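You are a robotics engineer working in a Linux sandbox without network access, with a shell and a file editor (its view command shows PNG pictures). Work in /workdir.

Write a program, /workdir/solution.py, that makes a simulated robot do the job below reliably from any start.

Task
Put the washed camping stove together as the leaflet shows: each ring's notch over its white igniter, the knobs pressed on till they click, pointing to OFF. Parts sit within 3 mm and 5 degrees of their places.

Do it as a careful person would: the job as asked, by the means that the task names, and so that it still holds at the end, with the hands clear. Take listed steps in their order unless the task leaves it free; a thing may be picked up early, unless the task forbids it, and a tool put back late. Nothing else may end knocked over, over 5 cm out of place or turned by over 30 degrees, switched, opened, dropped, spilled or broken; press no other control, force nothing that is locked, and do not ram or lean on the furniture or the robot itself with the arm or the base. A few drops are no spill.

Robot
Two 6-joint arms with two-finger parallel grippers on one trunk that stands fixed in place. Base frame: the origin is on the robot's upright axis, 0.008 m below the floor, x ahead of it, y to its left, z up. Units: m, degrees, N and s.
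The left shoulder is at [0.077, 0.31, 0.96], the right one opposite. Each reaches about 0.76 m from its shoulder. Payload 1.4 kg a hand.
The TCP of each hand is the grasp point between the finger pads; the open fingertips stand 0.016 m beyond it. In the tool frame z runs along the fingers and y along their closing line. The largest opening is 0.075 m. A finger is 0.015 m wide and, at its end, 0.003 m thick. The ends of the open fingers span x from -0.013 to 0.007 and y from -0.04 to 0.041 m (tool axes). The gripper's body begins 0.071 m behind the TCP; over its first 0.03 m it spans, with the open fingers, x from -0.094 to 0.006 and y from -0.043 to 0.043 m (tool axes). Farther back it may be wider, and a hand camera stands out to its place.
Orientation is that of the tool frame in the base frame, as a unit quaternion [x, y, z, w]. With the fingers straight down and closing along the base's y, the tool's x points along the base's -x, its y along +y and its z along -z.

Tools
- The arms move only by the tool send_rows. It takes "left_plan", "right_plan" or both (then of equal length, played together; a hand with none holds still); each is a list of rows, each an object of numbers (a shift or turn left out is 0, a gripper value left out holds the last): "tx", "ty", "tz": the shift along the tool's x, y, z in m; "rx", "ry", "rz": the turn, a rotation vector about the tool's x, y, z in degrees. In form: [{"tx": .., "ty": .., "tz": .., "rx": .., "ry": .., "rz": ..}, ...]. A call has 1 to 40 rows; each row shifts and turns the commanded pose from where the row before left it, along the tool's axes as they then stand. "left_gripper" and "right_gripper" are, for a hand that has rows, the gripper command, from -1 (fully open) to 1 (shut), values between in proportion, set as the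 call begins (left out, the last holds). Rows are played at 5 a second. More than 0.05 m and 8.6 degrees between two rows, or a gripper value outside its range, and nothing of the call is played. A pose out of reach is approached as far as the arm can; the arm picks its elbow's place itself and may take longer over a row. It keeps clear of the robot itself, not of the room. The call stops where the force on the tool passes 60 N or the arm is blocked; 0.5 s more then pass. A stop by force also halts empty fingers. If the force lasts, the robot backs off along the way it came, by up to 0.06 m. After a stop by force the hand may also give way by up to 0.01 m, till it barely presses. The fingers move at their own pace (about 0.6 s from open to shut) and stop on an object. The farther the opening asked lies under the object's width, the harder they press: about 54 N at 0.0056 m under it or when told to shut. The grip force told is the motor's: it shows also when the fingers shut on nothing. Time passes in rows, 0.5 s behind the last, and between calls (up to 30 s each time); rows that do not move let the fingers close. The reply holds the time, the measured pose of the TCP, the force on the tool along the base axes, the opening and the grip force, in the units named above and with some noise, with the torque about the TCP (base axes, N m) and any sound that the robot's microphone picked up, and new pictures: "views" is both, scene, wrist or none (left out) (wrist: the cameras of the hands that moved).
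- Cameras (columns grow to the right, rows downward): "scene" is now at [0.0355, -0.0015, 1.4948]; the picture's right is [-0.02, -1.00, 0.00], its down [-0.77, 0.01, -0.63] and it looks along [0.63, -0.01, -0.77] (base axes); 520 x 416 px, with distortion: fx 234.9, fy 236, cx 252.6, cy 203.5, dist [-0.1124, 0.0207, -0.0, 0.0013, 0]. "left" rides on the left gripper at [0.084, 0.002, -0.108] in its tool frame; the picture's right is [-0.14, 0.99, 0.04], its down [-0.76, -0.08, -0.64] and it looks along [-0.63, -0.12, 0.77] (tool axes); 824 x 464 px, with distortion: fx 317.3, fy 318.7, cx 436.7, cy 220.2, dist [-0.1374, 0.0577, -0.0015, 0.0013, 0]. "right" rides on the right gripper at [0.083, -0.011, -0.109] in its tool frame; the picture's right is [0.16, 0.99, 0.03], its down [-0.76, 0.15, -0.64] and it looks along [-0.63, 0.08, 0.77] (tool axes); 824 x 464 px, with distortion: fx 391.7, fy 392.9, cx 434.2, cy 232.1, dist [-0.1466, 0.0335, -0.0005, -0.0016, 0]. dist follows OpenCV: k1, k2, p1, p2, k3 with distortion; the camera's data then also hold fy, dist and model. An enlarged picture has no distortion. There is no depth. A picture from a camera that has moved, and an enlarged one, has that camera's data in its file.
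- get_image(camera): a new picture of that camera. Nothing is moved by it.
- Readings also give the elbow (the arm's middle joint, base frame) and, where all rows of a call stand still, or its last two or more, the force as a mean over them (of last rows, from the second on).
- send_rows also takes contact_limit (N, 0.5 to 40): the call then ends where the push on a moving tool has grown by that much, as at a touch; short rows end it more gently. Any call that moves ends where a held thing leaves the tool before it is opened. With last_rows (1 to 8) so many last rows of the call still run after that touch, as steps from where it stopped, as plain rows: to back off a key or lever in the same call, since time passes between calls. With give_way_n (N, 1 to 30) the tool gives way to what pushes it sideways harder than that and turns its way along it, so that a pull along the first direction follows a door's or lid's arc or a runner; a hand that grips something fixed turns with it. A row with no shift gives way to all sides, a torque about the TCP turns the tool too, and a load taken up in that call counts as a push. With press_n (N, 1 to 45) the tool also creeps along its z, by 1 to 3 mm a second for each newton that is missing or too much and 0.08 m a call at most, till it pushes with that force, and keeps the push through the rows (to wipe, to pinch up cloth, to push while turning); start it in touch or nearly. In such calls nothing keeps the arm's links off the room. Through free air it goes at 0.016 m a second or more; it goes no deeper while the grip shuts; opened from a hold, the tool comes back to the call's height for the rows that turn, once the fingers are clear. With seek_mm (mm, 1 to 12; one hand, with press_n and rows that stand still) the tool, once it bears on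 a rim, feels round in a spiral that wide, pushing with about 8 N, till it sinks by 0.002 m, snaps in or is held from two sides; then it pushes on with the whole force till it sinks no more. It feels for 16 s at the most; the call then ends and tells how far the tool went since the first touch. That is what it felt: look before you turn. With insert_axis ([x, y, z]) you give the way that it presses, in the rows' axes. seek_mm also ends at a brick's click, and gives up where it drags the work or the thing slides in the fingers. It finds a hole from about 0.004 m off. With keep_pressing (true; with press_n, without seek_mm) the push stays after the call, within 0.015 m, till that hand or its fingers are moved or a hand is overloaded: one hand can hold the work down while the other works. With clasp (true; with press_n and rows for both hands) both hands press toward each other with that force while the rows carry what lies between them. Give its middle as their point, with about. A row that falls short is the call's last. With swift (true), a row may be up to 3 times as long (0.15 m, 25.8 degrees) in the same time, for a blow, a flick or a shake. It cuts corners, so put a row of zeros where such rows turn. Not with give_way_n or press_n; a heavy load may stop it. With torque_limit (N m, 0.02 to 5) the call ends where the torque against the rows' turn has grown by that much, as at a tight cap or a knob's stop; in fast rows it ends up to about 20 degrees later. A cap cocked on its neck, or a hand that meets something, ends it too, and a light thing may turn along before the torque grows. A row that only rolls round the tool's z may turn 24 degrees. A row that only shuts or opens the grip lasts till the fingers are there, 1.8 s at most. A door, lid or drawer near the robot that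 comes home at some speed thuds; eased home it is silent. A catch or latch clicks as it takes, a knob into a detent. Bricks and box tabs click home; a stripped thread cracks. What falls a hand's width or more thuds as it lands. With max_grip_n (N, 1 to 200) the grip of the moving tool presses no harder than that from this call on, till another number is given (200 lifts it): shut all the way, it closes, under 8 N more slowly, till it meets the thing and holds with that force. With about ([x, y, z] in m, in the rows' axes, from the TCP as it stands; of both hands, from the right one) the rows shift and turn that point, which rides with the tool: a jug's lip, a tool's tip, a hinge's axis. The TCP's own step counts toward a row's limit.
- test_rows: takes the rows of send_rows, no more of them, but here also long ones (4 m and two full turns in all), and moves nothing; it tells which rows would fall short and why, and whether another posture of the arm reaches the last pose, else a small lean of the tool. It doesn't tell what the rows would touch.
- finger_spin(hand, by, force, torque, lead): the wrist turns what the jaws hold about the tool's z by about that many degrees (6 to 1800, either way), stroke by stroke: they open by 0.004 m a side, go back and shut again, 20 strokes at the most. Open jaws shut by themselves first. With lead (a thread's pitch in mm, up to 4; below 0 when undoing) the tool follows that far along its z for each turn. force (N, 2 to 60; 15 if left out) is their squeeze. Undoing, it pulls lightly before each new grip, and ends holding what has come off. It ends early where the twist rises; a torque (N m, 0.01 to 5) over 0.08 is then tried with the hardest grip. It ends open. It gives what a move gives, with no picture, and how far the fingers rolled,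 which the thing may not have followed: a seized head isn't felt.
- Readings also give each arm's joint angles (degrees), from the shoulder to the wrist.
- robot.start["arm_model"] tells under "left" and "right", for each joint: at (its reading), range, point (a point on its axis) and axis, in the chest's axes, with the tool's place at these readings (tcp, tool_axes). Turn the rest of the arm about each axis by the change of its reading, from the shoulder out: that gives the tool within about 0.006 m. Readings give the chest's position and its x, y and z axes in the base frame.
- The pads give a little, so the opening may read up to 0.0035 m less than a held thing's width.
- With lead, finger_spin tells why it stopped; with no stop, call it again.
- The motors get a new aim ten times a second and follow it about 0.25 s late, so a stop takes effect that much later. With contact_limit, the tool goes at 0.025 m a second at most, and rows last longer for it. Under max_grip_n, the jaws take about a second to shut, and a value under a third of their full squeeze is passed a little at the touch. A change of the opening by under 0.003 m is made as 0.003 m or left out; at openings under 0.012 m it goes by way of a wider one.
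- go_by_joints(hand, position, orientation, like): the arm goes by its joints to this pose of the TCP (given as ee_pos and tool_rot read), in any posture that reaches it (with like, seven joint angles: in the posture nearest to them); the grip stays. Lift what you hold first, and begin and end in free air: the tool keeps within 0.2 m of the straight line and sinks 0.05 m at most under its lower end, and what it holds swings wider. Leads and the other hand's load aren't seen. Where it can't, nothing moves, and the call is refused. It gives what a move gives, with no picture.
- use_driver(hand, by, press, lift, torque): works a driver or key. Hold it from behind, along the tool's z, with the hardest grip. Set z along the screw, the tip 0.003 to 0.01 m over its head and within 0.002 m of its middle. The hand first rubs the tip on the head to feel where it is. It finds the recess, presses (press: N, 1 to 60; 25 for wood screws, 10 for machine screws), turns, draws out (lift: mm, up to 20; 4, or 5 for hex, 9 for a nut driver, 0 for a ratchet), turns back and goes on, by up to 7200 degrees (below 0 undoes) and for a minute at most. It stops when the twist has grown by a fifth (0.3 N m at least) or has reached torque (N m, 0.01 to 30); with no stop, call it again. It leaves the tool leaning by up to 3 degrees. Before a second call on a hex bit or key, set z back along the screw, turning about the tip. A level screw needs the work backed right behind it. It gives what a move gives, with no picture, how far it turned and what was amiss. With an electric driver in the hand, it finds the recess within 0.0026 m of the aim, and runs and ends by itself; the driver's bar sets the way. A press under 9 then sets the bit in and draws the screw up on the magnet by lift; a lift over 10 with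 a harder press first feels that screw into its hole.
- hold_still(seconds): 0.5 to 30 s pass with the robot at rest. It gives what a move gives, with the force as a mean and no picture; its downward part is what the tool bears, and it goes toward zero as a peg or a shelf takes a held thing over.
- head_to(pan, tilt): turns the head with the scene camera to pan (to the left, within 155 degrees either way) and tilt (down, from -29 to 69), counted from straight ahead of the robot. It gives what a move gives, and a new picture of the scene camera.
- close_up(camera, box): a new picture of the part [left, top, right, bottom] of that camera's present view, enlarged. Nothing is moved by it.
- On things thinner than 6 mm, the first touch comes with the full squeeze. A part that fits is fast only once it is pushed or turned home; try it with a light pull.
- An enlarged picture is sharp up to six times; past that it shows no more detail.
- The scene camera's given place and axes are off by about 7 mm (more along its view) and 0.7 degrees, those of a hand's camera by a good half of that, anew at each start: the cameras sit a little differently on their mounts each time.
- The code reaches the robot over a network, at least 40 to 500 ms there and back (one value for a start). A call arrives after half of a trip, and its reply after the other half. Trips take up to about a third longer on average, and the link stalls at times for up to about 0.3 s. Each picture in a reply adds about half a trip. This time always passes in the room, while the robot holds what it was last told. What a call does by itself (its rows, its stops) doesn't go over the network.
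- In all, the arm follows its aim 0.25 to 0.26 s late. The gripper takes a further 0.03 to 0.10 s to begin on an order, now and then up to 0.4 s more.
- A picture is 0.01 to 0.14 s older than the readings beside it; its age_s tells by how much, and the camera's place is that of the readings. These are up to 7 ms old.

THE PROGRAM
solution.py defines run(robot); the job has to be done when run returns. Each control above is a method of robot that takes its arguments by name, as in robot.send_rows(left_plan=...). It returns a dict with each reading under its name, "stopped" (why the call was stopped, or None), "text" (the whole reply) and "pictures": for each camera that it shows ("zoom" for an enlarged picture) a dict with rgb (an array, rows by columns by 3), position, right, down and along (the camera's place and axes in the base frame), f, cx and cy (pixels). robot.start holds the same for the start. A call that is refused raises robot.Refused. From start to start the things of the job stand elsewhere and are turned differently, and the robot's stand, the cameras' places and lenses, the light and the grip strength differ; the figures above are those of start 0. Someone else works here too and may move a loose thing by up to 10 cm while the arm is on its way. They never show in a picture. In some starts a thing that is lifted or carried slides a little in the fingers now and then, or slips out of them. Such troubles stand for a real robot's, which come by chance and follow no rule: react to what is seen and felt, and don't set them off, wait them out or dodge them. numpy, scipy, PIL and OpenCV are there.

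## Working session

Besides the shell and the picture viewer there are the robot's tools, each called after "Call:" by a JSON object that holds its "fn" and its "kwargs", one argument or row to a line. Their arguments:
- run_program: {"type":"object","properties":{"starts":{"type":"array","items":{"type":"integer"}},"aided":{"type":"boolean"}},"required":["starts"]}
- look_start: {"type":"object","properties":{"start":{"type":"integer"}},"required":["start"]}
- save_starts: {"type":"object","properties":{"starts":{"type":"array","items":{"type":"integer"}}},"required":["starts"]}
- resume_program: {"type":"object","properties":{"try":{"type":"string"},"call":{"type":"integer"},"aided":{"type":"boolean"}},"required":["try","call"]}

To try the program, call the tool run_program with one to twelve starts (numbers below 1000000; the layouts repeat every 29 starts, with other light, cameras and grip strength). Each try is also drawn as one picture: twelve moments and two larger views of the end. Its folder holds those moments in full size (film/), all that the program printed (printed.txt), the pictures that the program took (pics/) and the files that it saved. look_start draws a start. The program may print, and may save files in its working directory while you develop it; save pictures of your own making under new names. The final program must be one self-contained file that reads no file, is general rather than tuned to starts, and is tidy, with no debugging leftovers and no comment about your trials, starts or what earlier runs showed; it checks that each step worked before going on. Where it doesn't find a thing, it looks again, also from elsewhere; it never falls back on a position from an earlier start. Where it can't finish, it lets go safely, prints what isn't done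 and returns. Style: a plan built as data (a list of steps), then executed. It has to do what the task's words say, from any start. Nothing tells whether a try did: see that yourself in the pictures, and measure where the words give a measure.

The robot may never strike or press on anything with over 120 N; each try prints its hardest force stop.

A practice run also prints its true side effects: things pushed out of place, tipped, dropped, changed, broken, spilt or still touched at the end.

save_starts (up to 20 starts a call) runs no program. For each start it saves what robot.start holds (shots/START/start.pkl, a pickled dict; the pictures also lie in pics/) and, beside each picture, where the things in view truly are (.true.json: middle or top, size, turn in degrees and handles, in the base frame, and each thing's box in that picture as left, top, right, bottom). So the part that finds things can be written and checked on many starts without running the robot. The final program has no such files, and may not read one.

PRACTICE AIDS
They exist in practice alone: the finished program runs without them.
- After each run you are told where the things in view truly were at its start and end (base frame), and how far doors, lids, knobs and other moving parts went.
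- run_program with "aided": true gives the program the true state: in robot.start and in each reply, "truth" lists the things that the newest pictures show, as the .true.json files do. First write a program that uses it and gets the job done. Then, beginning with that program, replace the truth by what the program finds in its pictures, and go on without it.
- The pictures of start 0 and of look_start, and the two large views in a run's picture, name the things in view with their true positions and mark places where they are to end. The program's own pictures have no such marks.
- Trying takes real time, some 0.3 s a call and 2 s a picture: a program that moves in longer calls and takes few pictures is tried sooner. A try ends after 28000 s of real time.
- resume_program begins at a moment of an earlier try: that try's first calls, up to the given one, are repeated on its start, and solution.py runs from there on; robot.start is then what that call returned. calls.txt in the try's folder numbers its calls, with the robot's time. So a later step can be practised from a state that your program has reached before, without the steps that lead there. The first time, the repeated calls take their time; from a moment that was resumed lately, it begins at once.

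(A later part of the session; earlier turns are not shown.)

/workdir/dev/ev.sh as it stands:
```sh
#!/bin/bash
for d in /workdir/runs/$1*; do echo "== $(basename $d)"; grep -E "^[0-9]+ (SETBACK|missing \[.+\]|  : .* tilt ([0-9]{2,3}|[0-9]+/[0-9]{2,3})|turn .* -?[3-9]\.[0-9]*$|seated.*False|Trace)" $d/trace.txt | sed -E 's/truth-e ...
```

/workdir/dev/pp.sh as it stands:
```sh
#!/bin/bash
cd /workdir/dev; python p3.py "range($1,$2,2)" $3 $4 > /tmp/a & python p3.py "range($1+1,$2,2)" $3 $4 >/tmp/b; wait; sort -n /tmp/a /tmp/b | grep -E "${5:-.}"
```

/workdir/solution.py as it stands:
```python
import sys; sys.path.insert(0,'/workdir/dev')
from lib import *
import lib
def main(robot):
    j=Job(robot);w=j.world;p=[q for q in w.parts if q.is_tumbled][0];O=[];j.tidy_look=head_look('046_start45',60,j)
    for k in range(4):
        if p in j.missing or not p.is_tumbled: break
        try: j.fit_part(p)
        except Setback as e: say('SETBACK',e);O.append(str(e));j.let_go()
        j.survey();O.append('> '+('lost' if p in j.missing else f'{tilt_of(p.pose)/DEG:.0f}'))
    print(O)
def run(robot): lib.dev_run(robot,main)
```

```bash
cd /workdir && grep -nE "drag|survey|stove .*truth|SETBACK" runs/046_start45/trace.txt | cut -c1-170 | head -60; cat runs/046_start45/printed.txt | head; cat dev/x4.py | head -50
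```

```text
123:86 SETBACK the fingers don't get down to the small cap
164:106 SETBACK something holds the left hand back
320:183 SETBACK the fingers don't get down to the large cap
372:205 SETBACK the fingers don't get down to the large cap
422:226 SETBACK the fingers don't get down to the large cap
472:247 SETBACK the fingers don't get down to the large cap
522:268 SETBACK the fingers don't get down to the large cap
["X the fingers don't get down to the small cap", 'X something holds the left hand back', 'large cap drop 11 0', 'large cap drop 12 180', "the fingers don't get down to the large cap", '> 180', "the fingers don't get down to the large cap", '> 180', "the fingers don't get down to the large cap", '> 180', "the fingers don't get down to the large cap", '> 180', "the fingers don't get down to the large cap", '> 180']
cpu 51
from lib import *
import lib
def main(robot):
    j=Job(robot);j.find_stove();j.calibrate();j.survey();w=j.world;O=[]
    for p in w.loose('cap'):
      try:
        for k in range(3):
            leg=plan_leg(w,j.arms,p,w.seat(p.kind,w.bay_for(p)));arm=leg.arm
            h=np.arctan2(*(p.pose[:3,3]-SHOULDER*[1,arm.side,1])[1::-1]);wd=2*p.radius*w.mm
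            G=[Grip(inv(upright((0,0,0),yaw_of(p.pose)))@pinch((0,0,.001),h+d*DEG,l*DEG),l*DEG,0,wd,wd+.012,0) for l in (-36,-28,-20) for d in (0,20,-20,40,-40)]
            g=G[np.argmax(grip_costs(w,arm,p,G,p.pose)<99)];leg=Leg(p,arm,g,p.pose,p.pose,False)
            j.approach(leg);j.grasp(leg);j.lift(arm);c=w.middle(p);P=arm.pose
            ax=P[:3,1]
            for up in np.arange(0,.13,.005):
                q=[raised(frame(rotation(-ax*b*DEG),c)@frame(origin=-c)@P,up*min(1,b/80)) for b in np.linspace(0,125,14)]
                q=list(itertools.takewhile(lambda x:arm.leeway(x)>2*DEG and hand_gaps(w,x,.075,p)>.008,q))
                if len(q)==14: break
            arm.follow(q);arm.set_fingers(WIDEST);arm.load=None;arm.follow([raised(x,.02) for x in q[::-1]])
            j.lose(p);j.survey();O.append(f'{p} drop {len(q)} '+('lost' if p in j.missing else f'{tilt_of(p.pose)/DEG:.0f}'))
            if p in j.missing or p.is_tumbled: break
        for k in range(5):
            if p in j.missing or not p.is_tumbled: break
            try: j.fit_part(p)
            except Setback as e: say('SETBACK',e);O.append(str(e));j.let_go()
            j.survey();O.append('> '+('lost' if p in j.missing else f'{tilt_of(p.pose)/DEG:.0f}'))
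      except Setback as e: say('SETBACK',e);O.append('X '+str(e));j.let_go();j.survey()
    print(O)
```

```bash
cd /workdir && cut -c1-170 runs/050_start45/trace.txt | grep -vE "send|down" | head -60
```

```text
0 margin 0.003
0 leg large cap 2 right lean 149 w 61.7 open 74 head -0 from [ 0.42 -0.34] to [0.5  0.06] last False
1   . R 32 lag (0.2 1.4 -1.1 -0.5 0.3 0.7) F [1. 0. 2.] w 0.0749 {'right_gripper': -0.9656940404798628}  
2 stove R [sh 0.00 q 0.00 n 0] (0.0 0.0 0.0 0.0 0.0 0.0)
2 side 1.348 1.146
2 spot large cap [sh 0.99 q 1.15 n 111] moved (0.4 -3.0 -0.1 -0.6 -0.1 1.4) truth-est [69.3 28.4 -2.8] yaw 0.0 tilt 180/179.6
3   . R 4 lag (-0.7 0.2 -1.8 -0.3 0.2 0.4) F [ 0. -0.  1.] w 0.0749   
4 stove R [sh 0.00 q 0.00 n 0] (0.0 0.0 0.0 0.0 0.0 -0.0)
4 side 1.342 1.133
4 spot large cap [sh 0.98 q 1.14 n 110] moved (0.2 -0.1 0.1 -0.1 0.1 2.8) truth-est [69.1 28.4 -2.9] yaw 0.0 tilt 180/179.5
5   . R 1 lag (0.2 1.5 -0.8 -0.1 0.1 0.4) F [-0. -0.  1.] w 0.0749   
6   . R 1 lag (1.3 2.8 -1.1 0.1 -0.1 0.4) F [-1. -0.  1.] w 0.0749   
7   . R 1 lag (-1.3 2.4 -1.1 0.2 0.3 0.1) F [ 2.  2. -2.] w 0.0749   
8   . R 1 lag (-2.5 2.5 -0.7 0.3 0.4 -0.1) F [2. 0. 0.] w 0.0749   
9   . R 2 lag (-1.4 2.6 -3.5 0.3 0.2 -0.1) F [ 0. -0.  1.] w 0.0749   
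10   . R 2 lag (0.9 4.1 -7.1 0.4 -0.3 0.0) F [-2. -1.  1.] w 0.0749   
11   . R 1 lag (2.3 4.0 -10.5 0.8 -0.5 -0.0) F [-2.  0.  4.] w 0.0745   
12   . R 1 lag (3.5 4.8 -12.3 1.4 -1.1 -0.0) F [-1.  2.  6.] w 0.0745   
13   . R 1 lag (4.9 6.1 -12.2 2.1 -1.5 0.0) F [-1.  2.  5.] w 0.0745   
14   . R 1 lag (6.0 7.3 -12.2 2.8 -1.9 -0.1) F [-2.  1.  5.] w 0.0749   
15   . R 1 lag (7.0 8.0 -12.3 3.2 -2.2 -0.2) F [-1.  1.  3.] w 0.0749   
16   . R 1 lag (7.4 7.8 -12.1 3.3 -2.3 -0.2) F [-1.  2.  6.] w 0.0605 {'right_gripper': 1.0}  
16 width 0.0605 0.06171
17   . R 4 lag (2.7 0.3 6.5 -0.3 -0.5 -0.1) F [-0.  0. -2.] w 0.0605   
18   . R 4 lag (2.7 -0.4 7.2 -0.6 -0.5 -0.1) F [ 1.  1. -2.] w 0.0605   
19   . R 2 lag (3.2 -0.9 7.5 -1.1 -0.9 0.1) F [ 0. -1. -1.] w 0.0605   
20 stove R [sh 0.00 q 0.00 n 0] (0.0 0.0 0.0 0.0 -0.0 -0.0)
20 hold large cap [sh 0.95 q 1.13 n 93] moved (-0.2 -0.9 -2.0 -0.8 -0.2 0.0) truth-est [69.5 28.8 -1.7] yaw 0.0 tilt 180/179.3
20 rose 0.02783
21   . R 27 lag (4.8 5.6 13.1 2.3 -2.3 -0.3) F [-0.  0. -0.] w 0.0605   
23   . R 2 lag (3.9 6.4 14.1 2.3 -2.4 -0.1) F [-0. -1. -0.] w 0.0605   
24   . R 2 lag (4.6 6.3 13.6 2.3 -2.5 -0.3) F [ 0. -1. -1.] w 0.0605   
25   . R 2 lag (5.7 6.5 15.4 2.6 -2.6 -0.1) F [-2. -1. -1.] w 0.0605   
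26   . R 2 lag (5.8 7.9 16.5 2.6 -2.8 -0.1) F [-0.  0. -1.] w 0.0605   
27   . R 1 lag (0.5 -0.6 1.0 0.0 -0.1 -0.0) F [-0.  1.  1.] w 0.0605   
28   . R 1 lag (-0.4 0.4 0.8 0.0 -0.1 -0.0) F [-1.  0. -0.] w 0.0734 {'right_gripper': -0.9656940404798628}  
29   . R 6 lag (0.8 1.4 5.1 0.2 -0.3 0.1) F [ 0.  0. -0.] w 0.0734   
30   . R 46 lag (-84.6 7.1 26.8 7.4 3.2 -14.9) F [ 0.  0. -2.] w 0.0734   
31   . R 46 lag (-0.0 -0.7 1.8 -0.2 -0.4 -0.2) F [ 0. -0. -1.] w 0.0734   
35 follow [sh 0.92 q 0.83 n 384] (-0.0 0.0 0.0 -0.0 -0.0 0.0)
35 still support [sh 0.98 q 0.93 n 185] (0.0 0.0 -0.0 0.0 -0.0 -0.0)
35 still support [sh 0.98 q 0.94 n 180] (-0.0 0.0 0.0 0.0 0.0 0.0)
35 still support [sh 0.96 q 0.92 n 183] (0.0 0.0 -0.0 0.0 0.0 -0.0)
35 still small cap [sh 0.94 q 0.90 n 37] (0.0 0.0 -0.0 -0.0 0.0 0.0)
35 still medium cap [sh 0.99 q 0.95 n 46] (0.0 0.0 -0.1 -0.0 0.1 0.0)
35 still knob [sh 0.94 q 0.90 n 40] (0.0 0.0 -0.0 -0.0 0.0 0.0)
35 still knob [sh 0.96 q 0.91 n 32] (0.0 -0.1 -0.0 0.0 -0.0 0.8)
35 still knob [sh 0.97 q 0.91 n 43] (-0.0 -0.0 -0.0 -0.0 -0.0 0.3)
36 lead large cap [0.43 0.78 0.73] [sh 0.25 q 0.20 n 17]
37 lead large cap [0.51 0.06 0.79] [sh 0.94 q 0.86 n 62]
37 side 1.227 0.7143
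38 still small ring [sh 0.98 q 0.91 n 120] (0.0 0.0 -0.0 -0.0 0.0 0.0)
39 still medium ring [sh 0.98 q 0.93 n 125] (0.0 -0.0 -0.1 0.0 0.0 -0.0)
40 still large ring [sh 0.97 q 0.90 n 149] (0.0 -0.0 -0.0 -0.0 0.0 0.0)
40   : support [0.5  0.6  0.73] None truth-est [51.5 27.1  0.8] yaw 0.8 tilt 0/0.2
40   : support [ 0.73 -0.27  0.73] None truth-est [65.3 32.   0.1] yaw 1.1 tilt 0/0.3
40   : support [0.32 0.53 0.73] None truth-est [51.8 24.7  0.9] yaw 1.1 tilt 0/0.2
40   : small cap [0.31 0.05 0.73] None truth-est [61.7 25.3 -4.2] yaw 0.0 tilt 0/0.5
40   : medium cap [0.31 0.22 0.73] None truth-est [58.4 24.8 -1. ] yaw 0.0 tilt 0/1.1
40   : knob [ 0.36 -0.02  0.73] None truth-est [61.8 26.  -0.2] yaw 0.7 tilt 0/0.1
```

```bash
cd /workdir && cp dev/stub.py solution.py && cat solution.py && time dev/pp.sh 0 29 0 0 | cut -c1-200
```

```text
import sys; sys.path.insert(0,'/workdir/dev')
import lib
def run(robot): lib.dev_run(robot)
0 0 0.96 s1L45r59~L45 legs 18 15
1 1 1.00 s1L55r37 legs 15 9
2 2 1.08 legs 15 10
3 3 1.06 draw39 r0L27^L27 c2*sR34L50 s2R60 legs 17 15
5 5 1.08 s2R50r37 k1L20^L10 k0L10^L10 legs 17 15
6 6 1.04 s1L60 legs 17 13
7 7 1.07 r0R27^L27 legs 15 11
8 8 1.00 r0R15^L20 legs 14 8
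9 9 1.08 r0R20^L20 legs 16 13
10 10 0.97 s2R55r59~L40 legs 16 12
11 11 1.08 r0R10^L40 legs 14 5
12 12 1.08 legs 17 16
13 13 1.05 r1L27^L40 legs 16 12
14 14 0.97 legs 14 7
15 15 1.02 r2L20^R34 legs 15 9
16 16 1.06 legs 14 9
17 17 0.94 s2R55r59~R45 legs 15 10
18 18 1.01 legs 14 5
19 19 1.00 legs 14 6
20 20 1.04 legs 15 9
21 21 1.05 draw38 r1R20^L50 r2L27^R40 r0R27^L45 s1L55r37 legs 17 18
22 22 0.93 legs 17 14
23 23 0.94 legs 14 8
24 24 1.04 legs 16 14
25 25 1.03 legs 15 11
26 26 1.00 legs 17 15
27 27 1.05 r0R10^L34 c1R34t legs 13 5
28 28 1.01 legs 14 7
real	2m35.320s
user	4m55.085s
sys	0m3.578s
```

```bash
cd /workdir && grep -n "^4" /tmp/a /tmp/b; cat dev/p3.py | head -40; ls shots
```

```text
# offline job at planning level: p3.py seeds move
from lib import *
import lib,copy
L=pickle.load(open('/workdir/dev/layouts.pkl','rb'));S=pickle.load(open('/workdir/shots/0/start.pkl','rb'))
def _tr(tag,*a):
    if tag=='margin' and a[0]<.0029: TR['job'].o+=f'(m{a[0]*1e3:.0f})'
lib.trace=_tr
class Rb: start=S
class J(Job):
    def travel(s,*a): pass
    def check_ring(s,*a): pass
    def spot(s,a,p,**k): return Fit(p.pose)
    def approach(s,g): return True
    def carry(s,g): s.take(g);s.stand(g);g.part.bay=None
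    def take(s,g): s.o+=('*'+g.part.kind[0] if g.part is not s.cur else '')+g.arm.name[0].upper()+str(round(g.grip.lean/DEG))+('t' if g.grip.opening-g.grip.width<.008 else '')+(f'r{g.grip.lever/s.world.mm:.0f}' if g.grip.lever>.036 else '')+('~' if norm(g.source[:3,3]-g.part.pose[:3,3])>.001 else '')
    def stand(s,g): g.part.pose=g.goal;s.o+='^'*int(not g.last and g.goal[2,3]>s.world.table+.02)
    def fit_part(s,p): s.cur=p;s.o+=' '+p.kind[0]+str(s.world.bay_for(p));Job.fit_part(s,p)
def make(seed,move,scale=None):
    rng=np.random.default_rng(seed);W,P,sc=copy.deepcopy(L[seed%29])
    while seed>=1000:
        W2=upright([rng.uniform(.51,.68),rng.uniform(-.08,.29),W[2,3]],rng.uniform(-103,-76)*DEG);Q=[W2@inv(W)@p.pose for p in P]
        if all(.2<min(norm(q[:2,3]-[.077,y]) for y in(.31,-.31))<(.735 if p.kind=='support' else .64) and q[0,3]>.26 for p,q in zip(P,Q)):
            W=W2
            for p,q in zip(P,Q): p.pose=q
            break
    j=J(Rb);j.missing=[];w=j.world=World(raised(W,.0582*sc),sc,('medium','small','large'),P);j.stove_home=w.stove;j.o=''
    for a in j.arms: a.calibration.errors=rng.normal(size=33)*Calibration.SPREAD*.6
    for p in P:
        if p.kind!='support': p.pose=spun(p.pose,rng.uniform(0,360))
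    w.extent=np.vstack([apply(W,level(rectangle(-240,240,-120,120)*w.mm,0))]+[apply(p.pose,level(p.outline*w.mm,0)) for p in w.parts])
    while move:
        p=P[rng.integers(12)];a=rng.uniform(0,7);Q=frame(origin=rng.uniform(.04,.1)*np.array([np.cos(a),np.sin(a),0]))@p.pose
        if w.gaps(apply(Q,level(np.r_[p.outline,p.outline/2],3)*w.mm),p).min()>.005: p.pose=Q;j.o+=f'[{p}]';break
    if not j.is_in_reach(): d=j.overreach()[2];w.move_stove(frame(origin=d)@w.stove);j.o+=f'draw{norm(d)*1e3:.0f}'
    for p in P:
        while 'draw' in j.o and replace(w,parts=[]).gaps(apply(p.pose,level(p.outline,15)*w.mm)).min()<.003: p.pose=frame(origin=unit(d)*.001)@p.pose
    return j
def play(j):
    for kind in KINDS:
        for i in range(3):
0
1
10
11
116
12
13
14
145
15
16
17
18
19
2
20
21
22
23
24
25
26
27
28
29
290
291
292
293
294
295
296
297
298
299
3
30
300
301
302
303
304
305
306
307
308
309
32
33
4
48
5
50
58
6
61
62
7
77
79
8
87
9
```

Call:
{"fn": "run_program", "kwargs": {
  "starts": [32,34,35,39,46,50,53,56],
  "aided": true
}}

```text
start 32: the program ran to its end; ended at 1079 s after 933 calls; force stops 0; side effects: none; picture: runs/051_start32/film.png
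truly, at the start (base frame, m): medium burner ring middle [0.496, 0.154, 0.744], turned -15.0 degrees; medium burner cap middle [0.449, 0.216, 0.737], turned 50.0 degrees; pan support middle [0.459, 0.54, 0.755], turned -141.0 degrees; small burner ring middle [0.67, -0.283, 0.744], turned 129.0 degrees; small burner cap middle [0.514, 0.049, 0.737], turned -139.0 degrees; pan support middle [0.659, 0.593, 0.755], turned -80.0 degrees; large burner ring middle [0.535, -0.146, 0.744], turned -57.0 degrees; large burner cap middle [0.494, -0.033, 0.737], turned -71.0 degrees; pan support middle [0.738, -0.108, 0.755], turned 65.0 degrees; stove knob middle [0.442, 0.322, 0.744], turned -29.0 degrees; stove knob middle [0.628, -0.219, 0.744], turned 53.0 degrees; stove knob middle [0.46, 0.062, 0.744], turned 136.0 degrees
truly, at the end (base frame, m): medium burner ring middle [0.653, 0.369, 0.801], turned -81.0 degrees; medium burner cap middle [0.653, 0.369, 0.814], turned 14.0 degrees; pan support middle [0.677, 0.208, 0.81], turned -171.0 degrees; small burner ring middle [0.678, 0.208, 0.801], turned -81.0 degrees; small burner cap middle [0.678, 0.208, 0.814], turned -142.0 degrees; pan support middle [0.652, 0.369, 0.81], turned -81.0 degrees; large burner ring middle [0.702, 0.046, 0.801], turned -81.0 degrees; large burner cap middle [0.702, 0.047, 0.814], turned -78.0 degrees; pan support middle [0.702, 0.045, 0.81], turned 99.0 degrees; stove knob middle [0.527, 0.349, 0.808], turned -81.0 degrees; stove knob middle [0.578, 0.026, 0.808], turned -82.0 degrees; stove knob middle [0.552, 0.188, 0.808], turned -82.0 degrees
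The stove is put together.
cpu 89

start 34: the program ran to its end; ended at 1524 s after 1221 calls; force stops 0; side effects: none; picture: runs/051_start34/film.png
truly, at the start (base frame, m): medium burner ring middle [0.535, -0.291, 0.754], turned 179.0 degrees; medium burner cap middle [0.352, 0.496, 0.746], turned -176.0 degrees; pan support middle [0.5, 0.655, 0.764], turned 12.0 degrees; small burner ring middle [0.405, 0.064, 0.754], turned -39.0 degrees; small burner cap middle [0.41, -0.002, 0.746], turned 77.0 degrees; pan support middle [0.663, 0.691, 0.764], turned -166.0 degrees; large burner ring middle [0.462, -0.155, 0.754], turned 1.0 degrees; large burner cap middle [0.411, 0.179, 0.746], turned 142.0 degrees; pan support middle [0.709, -0.172, 0.764], turned -6.0 degrees; stove knob middle [0.514, 0.525, 0.754], turned -23.0 degrees; stove knob middle [0.368, 0.391, 0.754], turned -2.0 degrees; stove knob middle [0.446, -0.067, 0.754], turned -168.0 degrees; camping stove middle [0.596, 0.221, 0.781], turned -76.0 degrees
truly, at the end (base frame, m): medium burner ring middle [0.58, 0.389, 0.812], turned -76.0 degrees; medium burner cap middle [0.58, 0.389, 0.825], turned -131.0 degrees; pan support middle [0.581, 0.389, 0.821], turned 14.0 degrees; small burner ring middle [0.621, 0.227, 0.812], turned -76.0 degrees; small burner cap middle [0.621, 0.227, 0.825], turned 171.0 degrees; pan support middle [0.62, 0.227, 0.821], turned -166.0 degrees; large burner ring middle [0.66, 0.064, 0.812], turned -75.0 degrees; large burner cap middle [0.66, 0.064, 0.825], turned 81.0 degrees; pan support middle [0.66, 0.065, 0.821], turned 14.0 degrees; stove knob middle [0.454, 0.358, 0.819], turned -77.0 degrees; stove knob middle [0.495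, 0.196, 0.819], turned -76.0 degrees; stove knob middle [0.535, 0.033, 0.819], turned -76.0 degrees
The stove is put together.
cpu 186

start 35: the program ran to its end; ended at 948 s after 833 calls; force stops 0; side effects: none; picture: runs/051_start35/film.png
truly, at the start (base frame, m): medium burner ring middle [0.499, -0.262, 0.744], turned -81.0 degrees; medium burner cap middle [0.425, -0.378, 0.736], turned -94.0 degrees; pan support middle [0.524, 0.483, 0.754], turned -157.0 degrees; small burner ring middle [0.41, -0.138, 0.744], turned 130.0 degrees; small burner cap middle [0.39, 0.023, 0.736], turned 71.0 degrees; pan support middle [0.784, 0.384, 0.754], turned -102.0 degrees; large burner ring middle [0.395, -0.295, 0.744], turned 0.0 degrees; large burner cap middle [0.431, 0.27, 0.736], turned -15.0 degrees; pan support middle [0.744, -0.294, 0.754], turned 8.0 degrees; stove knob middle [0.438, 0.334, 0.744], turned -29.0 degrees; stove knob middle [0.453, 0.197, 0.744], turned -163.0 degrees; stove knob middle [0.335, -0.398, 0.744], turned 133.0 degrees; camping stove middle [0.62, 0.063, 0.77], turned -100.0 degrees
truly, at the end (base frame, m): medium burner ring middle [0.671, 0.217, 0.8], turned -100.0 degrees; medium burner cap middle [0.672, 0.217, 0.812], turned 2.0 degrees; pan support middle [0.671, 0.217, 0.808], turned 170.0 degrees; small burner ring middle [0.644, 0.058, 0.8], turned -100.0 degrees; small burner cap middle [0.644, 0.058, 0.812], turned 32.0 degrees; pan support middle [0.644, 0.057, 0.808], turned -100.0 degrees; large burner ring middle [0.616, -0.101, 0.8], turned -100.0 degrees; large burner cap middle [0.617, -0.101, 0.812], turned 170.0 degrees; pan support middle [0.616, -0.101, 0.808],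 turned -9.0 degrees; stove knob middle [0.548, 0.239, 0.806], turned -100.0 degrees; stove knob middle [0.52, 0.08, 0.806], turned -100.0 degrees; stove knob middle [0.493, -0.079, 0.806], turned -100.0 degrees
The stove is put together.
cpu 79

start 39: the program ran to its end; ended at 1010 s after 779 calls; force stops 0; side effects: none; picture: runs/051_start39/film.png
truly, at the start (base frame, m): medium burner ring middle [0.495, -0.082, 0.748], turned -131.0 degrees; medium burner cap middle [0.339, 0.215, 0.741], turned -85.0 degrees; pan support middle [0.33, 0.616, 0.758], turned 146.0 degrees; small burner ring middle [0.409, 0.051, 0.748], turned 2.0 degrees; small burner cap middle [0.423, -0.027, 0.741], turned -6.0 degrees; pan support middle [0.544, 0.631, 0.758], turned -87.0 degrees; large burner ring middle [0.283, 0.465, 0.748], turned 89.0 degrees; large burner cap middle [0.331, 0.38, 0.741], turned 9.0 degrees; pan support middle [0.742, -0.056, 0.758], turned 62.0 degrees; stove knob middle [0.619, -0.19, 0.748], turned 58.0 degrees; stove knob middle [0.338, 0.278, 0.748], turned -137.0 degrees; stove knob middle [0.629, 0.008, 0.748], turned 46.0 degrees; camping stove middle [0.554, 0.297, 0.772], turned -79.0 degrees
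truly, at the end (base frame, m): medium burner ring middle [0.546, 0.449, 0.8], turned -78.0 degrees; medium burner cap middle [0.546, 0.449, 0.812], turned -133.0 degrees; pan support middle [0.546, 0.449, 0.808], turned 102.0 degrees; small burner ring middle [0.576, 0.302, 0.8], turned -78.0 degrees; small burner cap middle [0.575, 0.302, 0.812], turned 21.0 degrees; pan support middle [0.576, 0.301, 0.808], turned -79.0 degrees; large burner ring middle [0.605, 0.155, 0.8], turned -79.0 degrees; large burner cap middle [0.604, 0.155, 0.812], turned 51.0 degrees; pan support middle [0.605, 0.154, 0.808], turned 102.0 degrees; stove knob middle [0.492, 0.131, 0.806], turned -79.0 degrees; stove knob middle [0.432, 0.426, 0.806], turned -79.0 degrees; stove knob middle [0.462, 0.278, 0.806], turned -78.0 degrees
The stove is put together.
cpu 77

start 46: the program ran to its end; ended at 1222 s after 1009 calls; force stops 0; side effects: none; picture: runs/051_start46/film.png
truly, at the start (base frame, m): medium burner ring middle [0.6, -0.283, 0.761], turned -89.0 degrees; medium burner cap middle [0.442, -0.065, 0.754], turned -120.0 degrees; pan support middle [0.398, 0.511, 0.77], turned -39.0 degrees; small burner ring middle [0.373, 0.352, 0.761], turned 95.0 degrees; small burner cap middle [0.544, -0.199, 0.754], turned -28.0 degrees; pan support middle [0.689, 0.501, 0.77], turned 15.0 degrees; large burner ring middle [0.419, 0.026, 0.761], turned -158.0 degrees; large burner cap middle [0.405, 0.263, 0.754], turned 24.0 degrees; pan support middle [0.761, -0.16, 0.77], turned 59.0 degrees; stove knob middle [0.45, -0.319, 0.761], turned 143.0 degrees; stove knob middle [0.419, 0.1, 0.761], turned -65.0 degrees; stove knob middle [0.405, 0.165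, 0.761], turned -102.0 degrees
truly, at the end (base frame, m): medium burner ring middle [0.603, 0.303, 0.811], turned -85.0 degrees; medium burner cap middle [0.604, 0.303, 0.822], turned -100.0 degrees; pan support middle [0.604, 0.302, 0.819], turned -84.0 degrees; small burner ring middle [0.617, 0.159, 0.811], turned -84.0 degrees; small burner cap middle [0.618, 0.159, 0.822], turned 37.0 degrees; pan support middle [0.618, 0.159, 0.819], turned 6.0 degrees; large burner ring middle [0.631, 0.014, 0.811], turned -85.0 degrees; large burner cap middle [0.631, 0.014, 0.822], turned -70.0 degrees; pan support middle [0.632, 0.014, 0.819], turned 96.0 degrees; stove knob middle [0.52, 0.003, 0.817], turned -84.0 degrees; stove knob middle [0.505, 0.147, 0.817], turned -84.0 degrees; stove knob middle [0.491, 0.292, 0.817], turned -84.0 degrees
The stove is put together.
cpu 99

start 50: the program ran to its end; ended at 571 s after 373 calls; force stops 0; side effects: none; picture: runs/051_start50/film.png
truly, at the start (base frame, m): medium burner ring middle [0.546, -0.283, 0.746], turned -63.0 degrees; medium burner cap middle [0.488, 0.142, 0.738], turned 80.0 degrees; pan support middle [0.589, 0.425, 0.756], turned 106.0 degrees; small burner ring middle [0.46, -0.36, 0.746], turned 149.0 degrees; small burner cap middle [0.493, -0.209, 0.738], turned 11.0 degrees; pan support middle [0.802, 0.351, 0.756], turned 1.0 degrees; large burner ring middle [0.495, 0.267, 0.746], turned 143.0 degrees; large burner cap middle [0.468, -0.034, 0.738], turned -96.0 degrees; pan support middle [0.707, -0.465, 0.756], turned 0.0 degrees; stove knob middle [0.513, 0.079, 0.746], turned 114.0 degrees; stove knob middle [0.678, -0.332, 0.746], turned 102.0 degrees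; stove knob middle [0.503, -0.103, 0.746], turned 155.0 degrees
truly, at the end (base frame, m): medium burner ring middle [0.725, 0.17, 0.803], turned -95.0 degrees; medium burner cap middle [0.488, 0.142, 0.738], turned 80.0 degrees; pan support middle [0.589, 0.425, 0.756], turned 106.0 degrees; small burner ring middle [0.46, -0.36, 0.746], turned 149.0 degrees; small burner cap middle [0.493, -0.209, 0.738], turned 11.0 degrees; pan support middle [0.802, 0.351, 0.756], turned 1.0 degrees; large burner ring middle [0.699, -0.154, 0.803], turned -95.0 degrees; large burner cap middle [0.468, -0.034, 0.738], turned -96.0 degrees; pan support middle [0.707, -0.465, 0.756], turned 0.0 degrees; stove knob middle [0.513, 0.079, 0.746], turned 114.0 degrees; stove knob middle [0.678, -0.332, 0.746], turned 102.0 degrees; stove knob middle [0.503, -0.103, 0.746], turned 155.0 degrees
Not done: seat the rings with their notches over the igniters; put the caps on the rings; set the pan supports into the wells; press the knobs on, pointing to OFF
cpu 222

start 53: the program ran to its end; ended at 1311 s after 810 calls; force stops 0; side effects: none; picture: runs/051_start53/film.png
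truly, at the start (base frame, m): medium burner ring middle [0.531, -0.237, 0.749], turned -111.0 degrees; medium burner cap middle [0.336, -0.176, 0.742], turned 67.0 degrees; pan support middle [0.501, 0.496, 0.759], turned -2.0 degrees; small burner ring middle [0.428, -0.263, 0.749], turned -163.0 degrees; small burner cap middle [0.435, 0.372, 0.742], turned -92.0 degrees; pan support middle [0.702, 0.391, 0.759], turned 83.0 degrees; large burner ring middle [0.312, -0.266, 0.749], turned -28.0 degrees; large burner cap middle [0.388, -0.012, 0.742], turned 16.0 degrees; pan support middle [0.645, -0.393, 0.759], turned 66.0 degrees; stove knob middle [0.398, 0.223, 0.749], turned -1.0 degrees; stove knob middle [0.401, 0.063, 0.749], turned -140.0 degrees; stove knob middle [0.709, -0.255, 0.749], turned 140.0 degrees; camping stove middle [0.591, 0.055, 0.775], turned -99.0 degrees
truly, at the end (base frame, m): medium burner ring middle [0.64, 0.209, 0.805], turned -103.0 degrees; medium burner cap middle [0.64, 0.209, 0.817], turned 117.0 degrees; pan support middle [0.641, 0.209, 0.813], turned -9.0 degrees; small burner ring middle [0.615, 0.05, 0.805], turned -99.0 degrees; small burner cap middle [0.615, 0.05, 0.817], turned 170.0 degrees; pan support middle [0.615, 0.05, 0.813], turned 80.0 degrees; large burner ring middle [0.589, -0.108, 0.805], turned -99.0 degrees; large burner cap middle [0.59, -0.108, 0.817], turned 36.0 degrees; pan support middle [0.589, -0.108, 0.813], turned 81.0 degrees; stove knob middle [0.518, 0.229, 0.811], turned -99.0 degrees; stove knob middle [0.492, 0.071, 0.811], turned -100.0 degrees; stove knob middle [0.466, -0.088, 0.811], turned -98.0 degrees
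The stove is put together.
cpu 84

start 56: the program ran to its end; ended at 1032 s after 774 calls; force stops 0; side effects: none; picture: runs/051_start56/film.png
truly, at the start (base frame, m): medium burner ring middle [0.35, -0.303, 0.748], turned 166.0 degrees; medium burner cap middle [0.361, 0.129, 0.741], turned -45.0 degrees; pan support middle [0.521, 0.48, 0.759], turned -1.0 degrees; small burner ring middle [0.313, -0.395, 0.748], turned -106.0 degrees; small burner cap middle [0.6, -0.355, 0.741], turned 27.0 degrees; pan support middle [0.689, 0.311, 0.759], turned -38.0 degrees; large burner ring middle [0.323, -0.208, 0.748], turned -157.0 degrees; large burner cap middle [0.402, 0.204, 0.741], turned -104.0 degrees; pan support middle [0.638, -0.47, 0.759], turned 174.0 degrees; stove knob middle [0.515, 0.304, 0.748], turned 63.0 degrees; stove knob middle [0.33, -0.067, 0.748], turned -180.0 degrees; stove knob middle [0.507, -0.35, 0.748], turned 21.0 degrees; camping stove middle [0.557, -0.039, 0.774], turned -102.0 degrees
truly, at the end (base frame, m): medium burner ring middle [0.616, 0.115, 0.805], turned -102.0 degrees; medium burner cap middle [0.616, 0.114, 0.818], turned -88.0 degrees; pan support middle [0.616, 0.115, 0.813], turned -12.0 degrees; small burner ring middle [0.581, -0.044, 0.805], turned -103.0 degrees; small burner cap middle [0.582, -0.044, 0.818], turned 59.0 degrees; pan support middle [0.582, -0.044, 0.813], turned -12.0 degrees; large burner ring middle [0.546, -0.205, 0.805], turned -102.0 degrees; large burner cap middle [0.547, -0.205, 0.818], turned -133.0 degrees; pan support middle [0.545, -0.205, 0.813], turned 168.0 degrees; stove knob middle [0.492, 0.142, 0.812], turned -102.0 degrees; stove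 knob middle [0.457, -0.018, 0.812], turned -103.0 degrees; stove knob middle [0.422, -0.177, 0.812], turned -102.0 degrees
The stove is put together.
cpu 81
```

```bash
cd /workdir && dev/ev.sh 051 130 24
```

```text
== 051_start32
566 the fingers have not closed squarely on the support
601 the support has slid too far in the fingers
637 the right hand's camera does not make out the stove
== 051_start34
501 the support has slid too far in the fingers
587 the support has slid too far in the fingers
644 the support has slid too far in the fingers
766 turn small ring 6.401
796 the support is not where it was
824 : support [0.54 0.61 0.77] [-0.3 -1.4 0.2] tilt 12/11.5
854 the small cap is not where it was
869 : support [0.54 0.61 0.77] [-0.7 -1.8 0.2] tilt 12/11.6
869 : small cap [0.5 0.22 0.82] [ 1. -0.2 -2.6] tilt 17/16.8
921 : support [0.54 0.61 0.77] [-0.7 -1.7 0.1] tilt 12/11.6
921 : small cap [0.5 0.22 0.82] [ 1.1 -0.3 -2.5] tilt 17/16.6
== 051_start35
== 051_start39
413 the left arm : the held thing left the tool
== 051_start46
320 turn large ring 4.593
363 the large cap is not where it was
377 : large cap [0.54 0.01 0.8 ] [-1. -0.8 -1.8] tilt 11/10.7
435 : large cap [0.54 0.01 0.8 ] [-1.4 -1.2 -1.7] tilt 11/10.7
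== 051_start50
63 the fingers have not closed squarely on the spindle
84 the fingers have not closed squarely on the spindle
106 the fingers have not closed squarely on the spindle
118 the small ring can't be brought to its place
282 the small ring can't be brought to its place
289 the small ring can't be brought to its place
== 051_start53
247 the left arm : the held thing left the tool
441 turn medium ring -4.043
487 turn medium ring -4.225
551 the left arm : the held thing left the tool
== 051_start56
```

```bash
cd /workdir && cat dev/sg.sh; dev/sg.sh 051_start50 48 86 "still|  :" 150 | head -70
```

```text
#!/bin/bash
# sg.sh run from to [exclude regex] [width]
awk -v a=$2 -v b=$3 '$1>=a && $1<=b' /workdir/runs/$1/trace.txt | grep -vE "${4:-  [.:] |still|surprise|down|follow|missing \[\]}" | cut -c1-${5:-140}
48 lead medium cap [0.5  0.14 0.74] [sh 1.00 q 0.95 n 67]
48 side 1.326 0.6983
49 lead large cap [ 0.48 -0.04  0.74] [sh 0.99 q 0.94 n 66]
49 side 1.32 0.7371
49 lead knob [ 0.51 -0.11  0.74] [sh 1.00 q 0.96 n 70]
49 lead knob [0.52 0.07 0.74] [sh 1.00 q 0.95 n 71]
49 lead knob [ 0.69 -0.34  0.74] [sh 1.00 q 0.97 n 68]
50 lead small ring [0.5  0.26 0.74] [sh 0.29 q 0.23 n 34]
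50 lead small ring [ 0.56 -0.29  0.74] [sh 0.44 q 0.34 n 52]
51 notch 64 [sh 0.93 q 0.87 n 116] [sh 1.00 q 0.94 n 120]
51 lead small ring [ 0.47 -0.37  0.74] [sh 1.00 q 0.94 n 120]
51 lead medium ring [0.5  0.26 0.74] [sh 0.44 q 0.34 n 62]
51 lead medium ring [ 0.56 -0.29  0.74] [sh 0.99 q 0.93 n 134]
51 lead large ring [0.5  0.26 0.74] [sh 0.99 q 0.91 n 155]
51 missing []
52   . L 44 lag (-2.4 -39.2 -16.4 -0.4 -0.9 -3.3) F [-4.  2. -1.] w 0.0219 {'left_gripper': 0.41333333333333333}  
53   . L 44 lag (-0.7 -0.6 -7.8 0.3 0.7 -0.0) F [-4.  2.  1.] w 0.0219 {'left_gripper': 0.41333333333333333}  
54 stove L [sh 0.89 q 0.72 n 300] (0.6 -0.2 0.5 -0.0 -0.2 0.0)
55   . L 2 lag (-0.2 -1.6 -4.3 0.2 0.4 -0.2) F [ 4. -3.  0.] w 0.0219   
56   . L 2 lag (-1.4 -1.1 -4.9 0.2 0.4 -0.4) F [ 1. -1.  0.] w 0.0219   
57   . L 1 lag (-1.3 -2.5 -0.8 -0.1 0.2 -0.4) F [ 4. -2.  1.] w 0.0219   
58   . L 1 lag (0.3 -2.6 4.4 -0.3 -0.3 -0.3) F [-0.  0. -0.] w 0.0219   
59   . L 1 lag (0.1 -3.7 6.2 -0.3 -0.6 -0.3) F [ 4. -3. -1.] w 0.0219   
60   . L 2 lag (-0.2 -1.3 -0.5 -0.2 -0.2 -0.2) F [ 1. -1. -0.] w 0.0219   
60 down (1.1 -1.1 13.2 -0.1 -0.1 -0.1) 0.0004539
61   . L 2 lag (-1.1 -0.7 -2.1 0.0 0.1 -0.2) F [ 5. -2. -0.] w 0.0219   
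61 down (0.7 -0.9 7.0 -0.3 -0.4 -0.1) 0.002154
62   . L 1 lag (-0.8 -0.9 -1.9 0.0 0.1 -0.2) F [ 2. -0.  0.] w 0.0219   
62 down (-0.6 -0.2 -0.3 -0.3 -0.4 -0.2) 0.001907
63   . L 1 lag (-0.2 -0.7 -1.1 -0.1 0.1 -0.2) F [ 0. -1.  1.] w 0.0133 {'left_gripper': 1.0}  
63 width 0.0133 0.00632
63 SETBACK the fingers have not closed squarely on the spindle
64   . L 1 lag (-0.2 -0.3 -0.2 0.0 -0.0 -0.0) F [2. 0. 1.] w 0.0133   
65   . L 1 lag (0.1 -0.9 1.0 -0.0 -0.1 0.0) F [ 1. -0.  1.] w 0.0214 {'left_gripper': 0.43199999999999994}  
66   . L 5 lag (1.8 -0.7 6.8 -0.3 -0.3 -0.1) F [ 0.  0. -0.] w 0.0214   
67   . L 44 lag (-38.4 -11.6 13.9 -1.6 0.9 6.5) F [ 1. -0.  0.] w 0.0214   
68   . L 44 lag (-0.5 -0.7 1.1 -0.1 0.1 0.1) F [1. 0. 0.] w 0.0214   
72 follow [sh 0.92 q 0.81 n 340] (0.0 0.3 0.0 -0.0 -0.0 0.0)
75 missing []
76   . L 44 lag (-4.1 -40.4 -15.9 -0.2 -0.8 -3.4) F [-3.  1.  0.] w 0.0214 {'left_gripper': 0.41333333333333333}  
77   . L 44 lag (-1.9 0.6 -8.1 0.5 0.9 -0.1) F [ 2. -0.  2.] w 0.0214 {'left_gripper': 0.41333333333333333}  
78 stove L [sh 0.88 q 0.72 n 293] (-0.1 0.3 -1.4 0.1 0.1 0.0)
79   . L 2 lag (-0.6 -0.1 -2.7 0.2 0.6 -0.2) F [-1.  0.  0.] w 0.0214   
80   . L 1 lag (-0.3 -0.2 -3.7 -0.0 0.5 -0.4) F [ 1. -1.  1.] w 0.0214   
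81   . L 2 lag (-0.6 0.1 -5.0 -0.0 0.5 -0.4) F [-1.  1.  1.] w 0.0214   
81 down (0.4 -0.3 10.5 0.2 0.1 0.2) 0.004982
82   . L 2 lag (-0.9 0.4 -4.3 -0.0 0.5 -0.4) F [ 4. -2. -1.] w 0.0214   
82 down (0.3 -0.3 1.8 0.2 0.1 0.2) 0.004282
83   . L 1 lag (0.3 -0.7 -2.3 -0.1 0.3 -0.4) F [-0.  0.  1.] w 0.0214   
83 down (-1.5 0.4 -2.2 0.3 0.3 0.1) 0.002282
84   . L 1 lag (0.1 -0.9 -2.3 -0.2 0.3 0.1) F [-1.  0.  1.] w 0.0133 {'left_gripper': 1.0}  
84 width 0.0133 0.00632
84 SETBACK the fingers have not closed squarely on the spindle
85   . L 1 lag (-0.1 -0.1 -0.3 -0.0 0.0 0.1) F [ 1. -2.  0.] w 0.0133   
86   . L 1 lag (0.0 0.1 -0.2 -0.0 0.0 0.1) F [ 0. -1.  0.] w 0.0214 {'left_gripper': 0.43199999999999994}  
```

```bash
cd /workdir && cat src/c_models.py | sed -n 1,118p
```

```text
# ---------------------------------------------------------------- the stove, its parts and the fingers

# Nominal millimetres. The stove's frame lies in the middle of its top plate, x to the right, y to the back.
STOVE_HALF, STOVE_HEIGHT = (240, 120), 58.2
BAYS, BURNER_Y, SPINDLE_Y = (-155, 0, 155), 33.6, -86.4
WELL_HALF, WELL_DEPTH, SPINDLE_WIDTH = 65.5, 4.9, 6
BURNER_TOP, IGNITER_TOP, SPINDLE_TOP, COLLAR_TOP = 7.6, 18, 12.7, 2.7
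DOTS = ((-24.9, -86.35, 3.84), (-17.0, -107.85, 2.26))
RING_RADIUS = {"small": 19, "medium": 23, "large": 27}
RING_SLOTS = {"small": 16, "medium": 19, "large": 22}
RING_SPIGOT, RING_TOP, NOTCH, CAP_SPIGOT, POST = 11, 25, 7, 5, 59
# Cuts through a finger, in the tool frame: z, back x, front x, inner y, outer y.
FINGER_SECTIONS = ((-53, -80, 6.6, 2.4, 24.7), (-35, -49.9, 6.6, 2.4, 17.25), (-11, -28.8, 6.6, 0.55, 7.3),
                   (15, -6.3, 6.8, 0, 2.5), (16.2, -3.95, 5.0, 0, 2.45))


def stove_shape(sizes):
    shape = Shape(tint=(0.0, 0.8, 0.2))
    wall = np.array([[-60, WELL_HALF, -WELL_DEPTH], [60, WELL_HALF, -WELL_DEPTH],
                     [60, WELL_HALF, -0.4], [-60, WELL_HALF, -0.4]])
    for x, size in zip(BAYS, sizes):
        radius, middle = RING_RADIUS[size] + 0.9, (x, BURNER_Y)
        for dx, y, dot_radius in DOTS:
            shape.add_mark(level(circle(dot_radius, 20, (x + dx, y)), 0))
        shape.add_mark(level([[x, -66.42], [x + 4.36, -58.26], [x - 4.36, -58.26]], 0), pieces=5)
        for side in range(4):
            shape.add_mark(apply(upright([*middle, 0], side * np.pi / 2), wall), pieces=16, sides=[0, 2])
        shape.add_loft([level(circle(radius, 48, middle), z) for z in (-WELL_DEPTH, 8.0)],
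                       (LIGHT, SHADED, LIGHT), solid=False)
        shape.add_block(np.vstack([level(circle(radius, 12, middle), z) for z in (-WELL_DEPTH, 7.0)]))
        add_bore(shape, radius / 2 + 0.15, 8.1, middle)
    shape.add_block(np.vstack([level(rectangle(-240, 240, -119, 120), z) for z in (-STOVE_HEIGHT, -WELL_DEPTH - 0.5)]))
    return shape


def add_bore(shape, radius, z, middle=(0, 0)):
    """The mouth of a round hole, whose far wall shows darker than the face around it."""
    rim, inward = level(circle(radius, 32, middle), z), -level(circle(1, 32), 0)
    shape.add_edges(rim, np.roll(rim, -1, 0), (inward, inward), (SHADED, LIGHT))


def slot_angles(size):
    """Where a ring's flame slots lie, counted from its notch."""
    first = np.arcsin(NOTCH / 2 / RING_RADIUS[size]) + 12.2 * DEG
    return np.linspace(first, 2 * np.pi - first, RING_SLOTS[size])


def ring_shape(size):
    """A burner ring standing on its spigot, with the notch toward -y."""
    shape, radius = Shape(), RING_RADIUS[size]
    side = np.array([[radius + 0.1, y, z] for y, z in rectangle(-0.8, 0.8, 20.3, RING_TOP)])
    top = level(rectangle(radius - 1.9, radius + 0.1, -0.8, 0.8), RING_TOP)
    for angle in slot_angles(size):
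        turn = upright((0, 0, 0), angle - np.pi / 2)
        shape.add_mark(apply(turn, top), sides=[0, 2, 3])
        shape.add_mark(apply(turn, side), sides=[1, 3], pieces=2)
        shape.add_mark(apply(turn, side), sides=[0])
    shape.add_mark(level(circle(radius / 2 - 4.0, 24), 18.2))
    add_bore(shape, radius - 8.15, RING_TOP - 0.45)
    profile = [(radius / 2, 0.3), (radius / 2, RING_SPIGOT), (radius, RING_SPIGOT), (radius, RING_TOP - 0.2),
               (radius - 8.15, RING_TOP - 0.2), (radius - 8.15, 18.2)]
    shape.add_loft([level(circle(size), z) for size, z in profile], LIGHT, pieces=(1, 3), solid=False)
    inner, outer = circle(radius - 7.8, 12), circle(radius - 0.5, 12)
    for i in range(12):
        wall = np.array([inner[i - 1], inner[i], outer[i], outer[i - 1]])
        shape.add_block(np.r_[level(wall, RING_SPIGOT), level(wall, RING_TOP - 0.3)])
    shape.add_block(np.r_[level(circle(radius / 2, 12), 0), level(circle(radius / 2, 12), 17)])
    shape.add_block(np.r_[level(inner, RING_SPIGOT), level(inner, 17)])
    return shape


def cap_shape(size):
    shape, radius = Shape(), RING_RADIUS[size] + 2
    shape.add_turned([(radius, CAP_SPIGOT), (radius, 9.15), (radius - 1, 9.9), (radius * 0.6, 10.6), (1, 11)],
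                     corners=64)
    shape.add_turned([(radius - 11.2, 0.4), (radius - 11.2, CAP_SPIGOT - 0.1)], corners=48)
    return shape


def knob_shape():
    """A knob with its white pointer toward +y."""
    def bar(radius, z):
        corner = circle(radius, 8, (3.2, 13.25))[:3]
        half = np.r_[corner, corner[::-1] * [-1, 1]]
        return level(np.r_[half, -half], z)

    shape = Shape()
    shape.add_turned([(3.3, 3), (3.3, 0.4), (18, 0.4), (18, 9.55), (16, 11.75)], corners=48)
    shape.add_loft([bar(2.77, 11), bar(2.77, 21.85), bar(1.96, 23.8), bar(0.3, 24.6)], pieces=(3, 3))
    shape.add_mark(level(rectangle(-1.57, 1.57, 1.9, 14.1), 25), LIGHT, pieces=5)
    return shape


def support_shape():
    shape = Shape()
    bars = ((rectangle(57.75, 64.25, -64.25, 64.25), 0.3, 6.95, (14, 1)),
            (rectangle(54.1, 64.0, -3.75, 3.75), 2.0, 44.2, (1, 6)),
            (rectangle(21.6, 64.0, -3.75, 3.75), 36.3, 44.2, (6, 2)))
    for side, (outline, foot, top, pieces) in itertools.product(range(4), bars):
        turn = upright((0, 0, 0), side * np.pi / 2)
        shape.add_loft([apply(turn, level(outline, z)) for z in (foot, top)], pieces=pieces)
    shape.edges = shape.edges[norm(shape.edges[:, 3:6], axis=1) > 1.0 * MM]
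    return shape


@functools.lru_cache(maxsize=None)
def finger_shape(width):
    """Both fingers and the body behind them, in the tool frame."""
    shape, half = Shape(), width / MM / 2
    for side in (1, -1):
        stack = [level(rectangle(back, front, *sorted([side * (half + inner), side * (half + outer)])), z)
                 for z, back, front, inner, outer in FINGER_SECTIONS]
        shape.add_loft(stack, pieces=(3, 10), solid=False)
        for lower, upper in zip(stack, stack[1:]):
            shape.add_block(np.r_[lower, upper])
    shape.edges = shape.edges[(shape.edges[:, 2] > -52.9 * MM) & (shape.edges[:, 0] > -40 * MM)]
    shape.add_block(np.vstack([level(rectangle(-96, 7, -half - 27, half + 27), z) for z in (-200, -54)]))
    return shape
```

```bash
cd /workdir && dev/sg.sh 051_start46 290 380 "  [.:] |still|surprise|follow|missing|stove [LR]" 150 | head -70
```

```text
290 down (-1.2 0.8 7.6 0.4 0.5 -0.1) 0.0004565
291 down (0.3 -0.1 8.6 0.2 0.1 -0.1) 0.004375
292 down (2.4 -1.0 10.2 -0.1 -0.5 -0.0) 0.008959
293 seek (-0.8 0.0 5.6 -0.2 -0.2 0.0)
294 down (-0.9 0.4 5.2 -0.1 -0.1 0.1) 0.006535
295 down (-0.6 0.3 4.8 -0.1 -0.1 0.1) 0.009044
297 hold large cap [sh 0.96 q 0.64 n 46] moved (1.2 -0.5 0.2 0.0 0.2 -0.0) truth-est [-1.8 -1.1 -1.2] yaw 0.0 tilt 0/0.2
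297 foot 0.005842 (-0.3 -1.2 5.8 -0.2 0.0 -0.1)
300 hold large cap [sh 0.84 q 0.61 n 51] moved (0.5 0.1 -0.5 -0.6 -1.2 -0.0) truth-est [-2.4 -0.1 -0.5] yaw 0.0 tilt 0/1.3
306 hold large cap [sh 0.79 q 0.55 n 48] moved (-0.3 -0.3 0.0 0.1 -0.2 -0.0) truth-est [-2.1 -0.1 -0.9] yaw 0.0 tilt 1/0.3
307 down (0.2 0.7 9.1 0.3 -0.1 -0.1) 0.00308
308 down (0.9 0.7 6.8 0.2 -0.2 0.1) 0.003808
309 down (1.0 0.7 4.3 0.2 -0.2 0.1) 0.004307
310 down (1.4 0.5 0.4 0.1 -0.4 0.1) 0.00344
312 hold large cap [sh 0.74 q 0.56 n 31] moved (0.1 0.2 0.5 0.7 1.0 0.0) truth-est [-2.1  0.1 -1.2] yaw 0.0 tilt 1/1.0
312 foot 0.001232 (1.0 0.7 0.8 0.7 0.7 0.1)
318 spot large cap [sh 0.94 q 0.75 n 59] moved (1.6 0.5 0.1 0.2 -0.1 0.0) truth-est [-1.7 -0.8 -1.6] yaw 0.0 tilt 0/0.3
318 seated large cap (1.6 0.5 0.1 0.2 -0.1 0.0) True
320 turn large ring 4.593
328 margin 0.003
328 leg large cap 2 left lean 45 w 54.1 open 66 head -0 from [0.63 0.01] to [0.52 0.01] last False
332 spot large cap [sh 0.88 q 0.73 n 58] moved (1.4 0.5 0.2 0.2 -0.0 0.0) truth-est [-1.5 -0.8 -1.6] yaw 0.0 tilt 0/0.3
335 spot large cap [sh 0.89 q 0.71 n 59] moved (-0.3 0.1 0.2 -0.1 0.3 0.0) truth-est [-1.2 -0.8 -1.8] yaw 0.0 tilt 0/0.3
339 down (-2.1 0.4 4.5 0.1 0.1 0.1) -0.004058
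340 down (-1.4 -0.2 5.3 -0.1 -0.1 0.0) 0.0009758
341 down (0.3 -1.0 2.1 -0.1 -0.2 0.0) 0.002967
342 down (1.3 -1.3 2.1 -0.1 -0.5 0.0) 0.00495
343 down (-1.3 0.9 -6.0 0.1 -0.1 0.1) -0.0007601
345 width 0.053 0.05415
350 hold large cap [sh 0.84 q 0.61 n 51] moved (-0.3 0.1 -0.4 -0.8 -0.6 0.0) truth-est [-1.4 -1.  -0.5] yaw 0.0 tilt 0/0.9
350 rose 0.02712
353 down (1.2 -0.1 27.9 -0.5 -0.5 0.2) 0.003983
354 down (0.3 -0.5 23.8 -0.8 -1.0 0.1) 0.007756
355 down (-0.9 0.4 15.1 -0.7 -0.7 0.2) 0.007018
356 down (2.6 -1.9 12.4 -1.4 -1.9 0.0) 0.01226
357 down (5.2 -3.4 12.7 -2.1 -3.0 0.1) 0.0205
363 spot large cap [sh 0.12 q 0.08 n 8] moved (-11.0 -1.4 4.9 -3.4 -0.5 -0.0) truth-est [31.3  0.9 -3.6] yaw 0.0 tilt 11/3.4
363 SETBACK the large cap is not where it was
374 lead large cap [ 0.82 -0.22  0.74] [sh 0.15 q 0.04 n 6]
374 lead large cap [0.54 0.01 0.79] [sh 0.49 q 0.39 n 32]
375 lead large cap [0.6  0.3  0.81] [sh 0.28 q 0.19 n 19]
376 lead large cap [0.62 0.16 0.81] [sh 0.19 q 0.12 n 13]
377 lead large cap [0.63 0.01 0.81] [sh 0.32 q 0.17 n 21]
377 news [0.56 0.01 0.75] [0.4]
377 fallen large cap [0.52 0.01 0.8 ] 2.09:1.15/65/11
377 fallen large cap [0.52 0.01 0.79] 2.14:1.15/65/11
377 side 1.1 0.6197
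377 margin 0.003
377 leg large ring 2 left lean 45 w 50.4 open 62 head 60 from [0.63 0.02] to [0.63 0.01] last True
```

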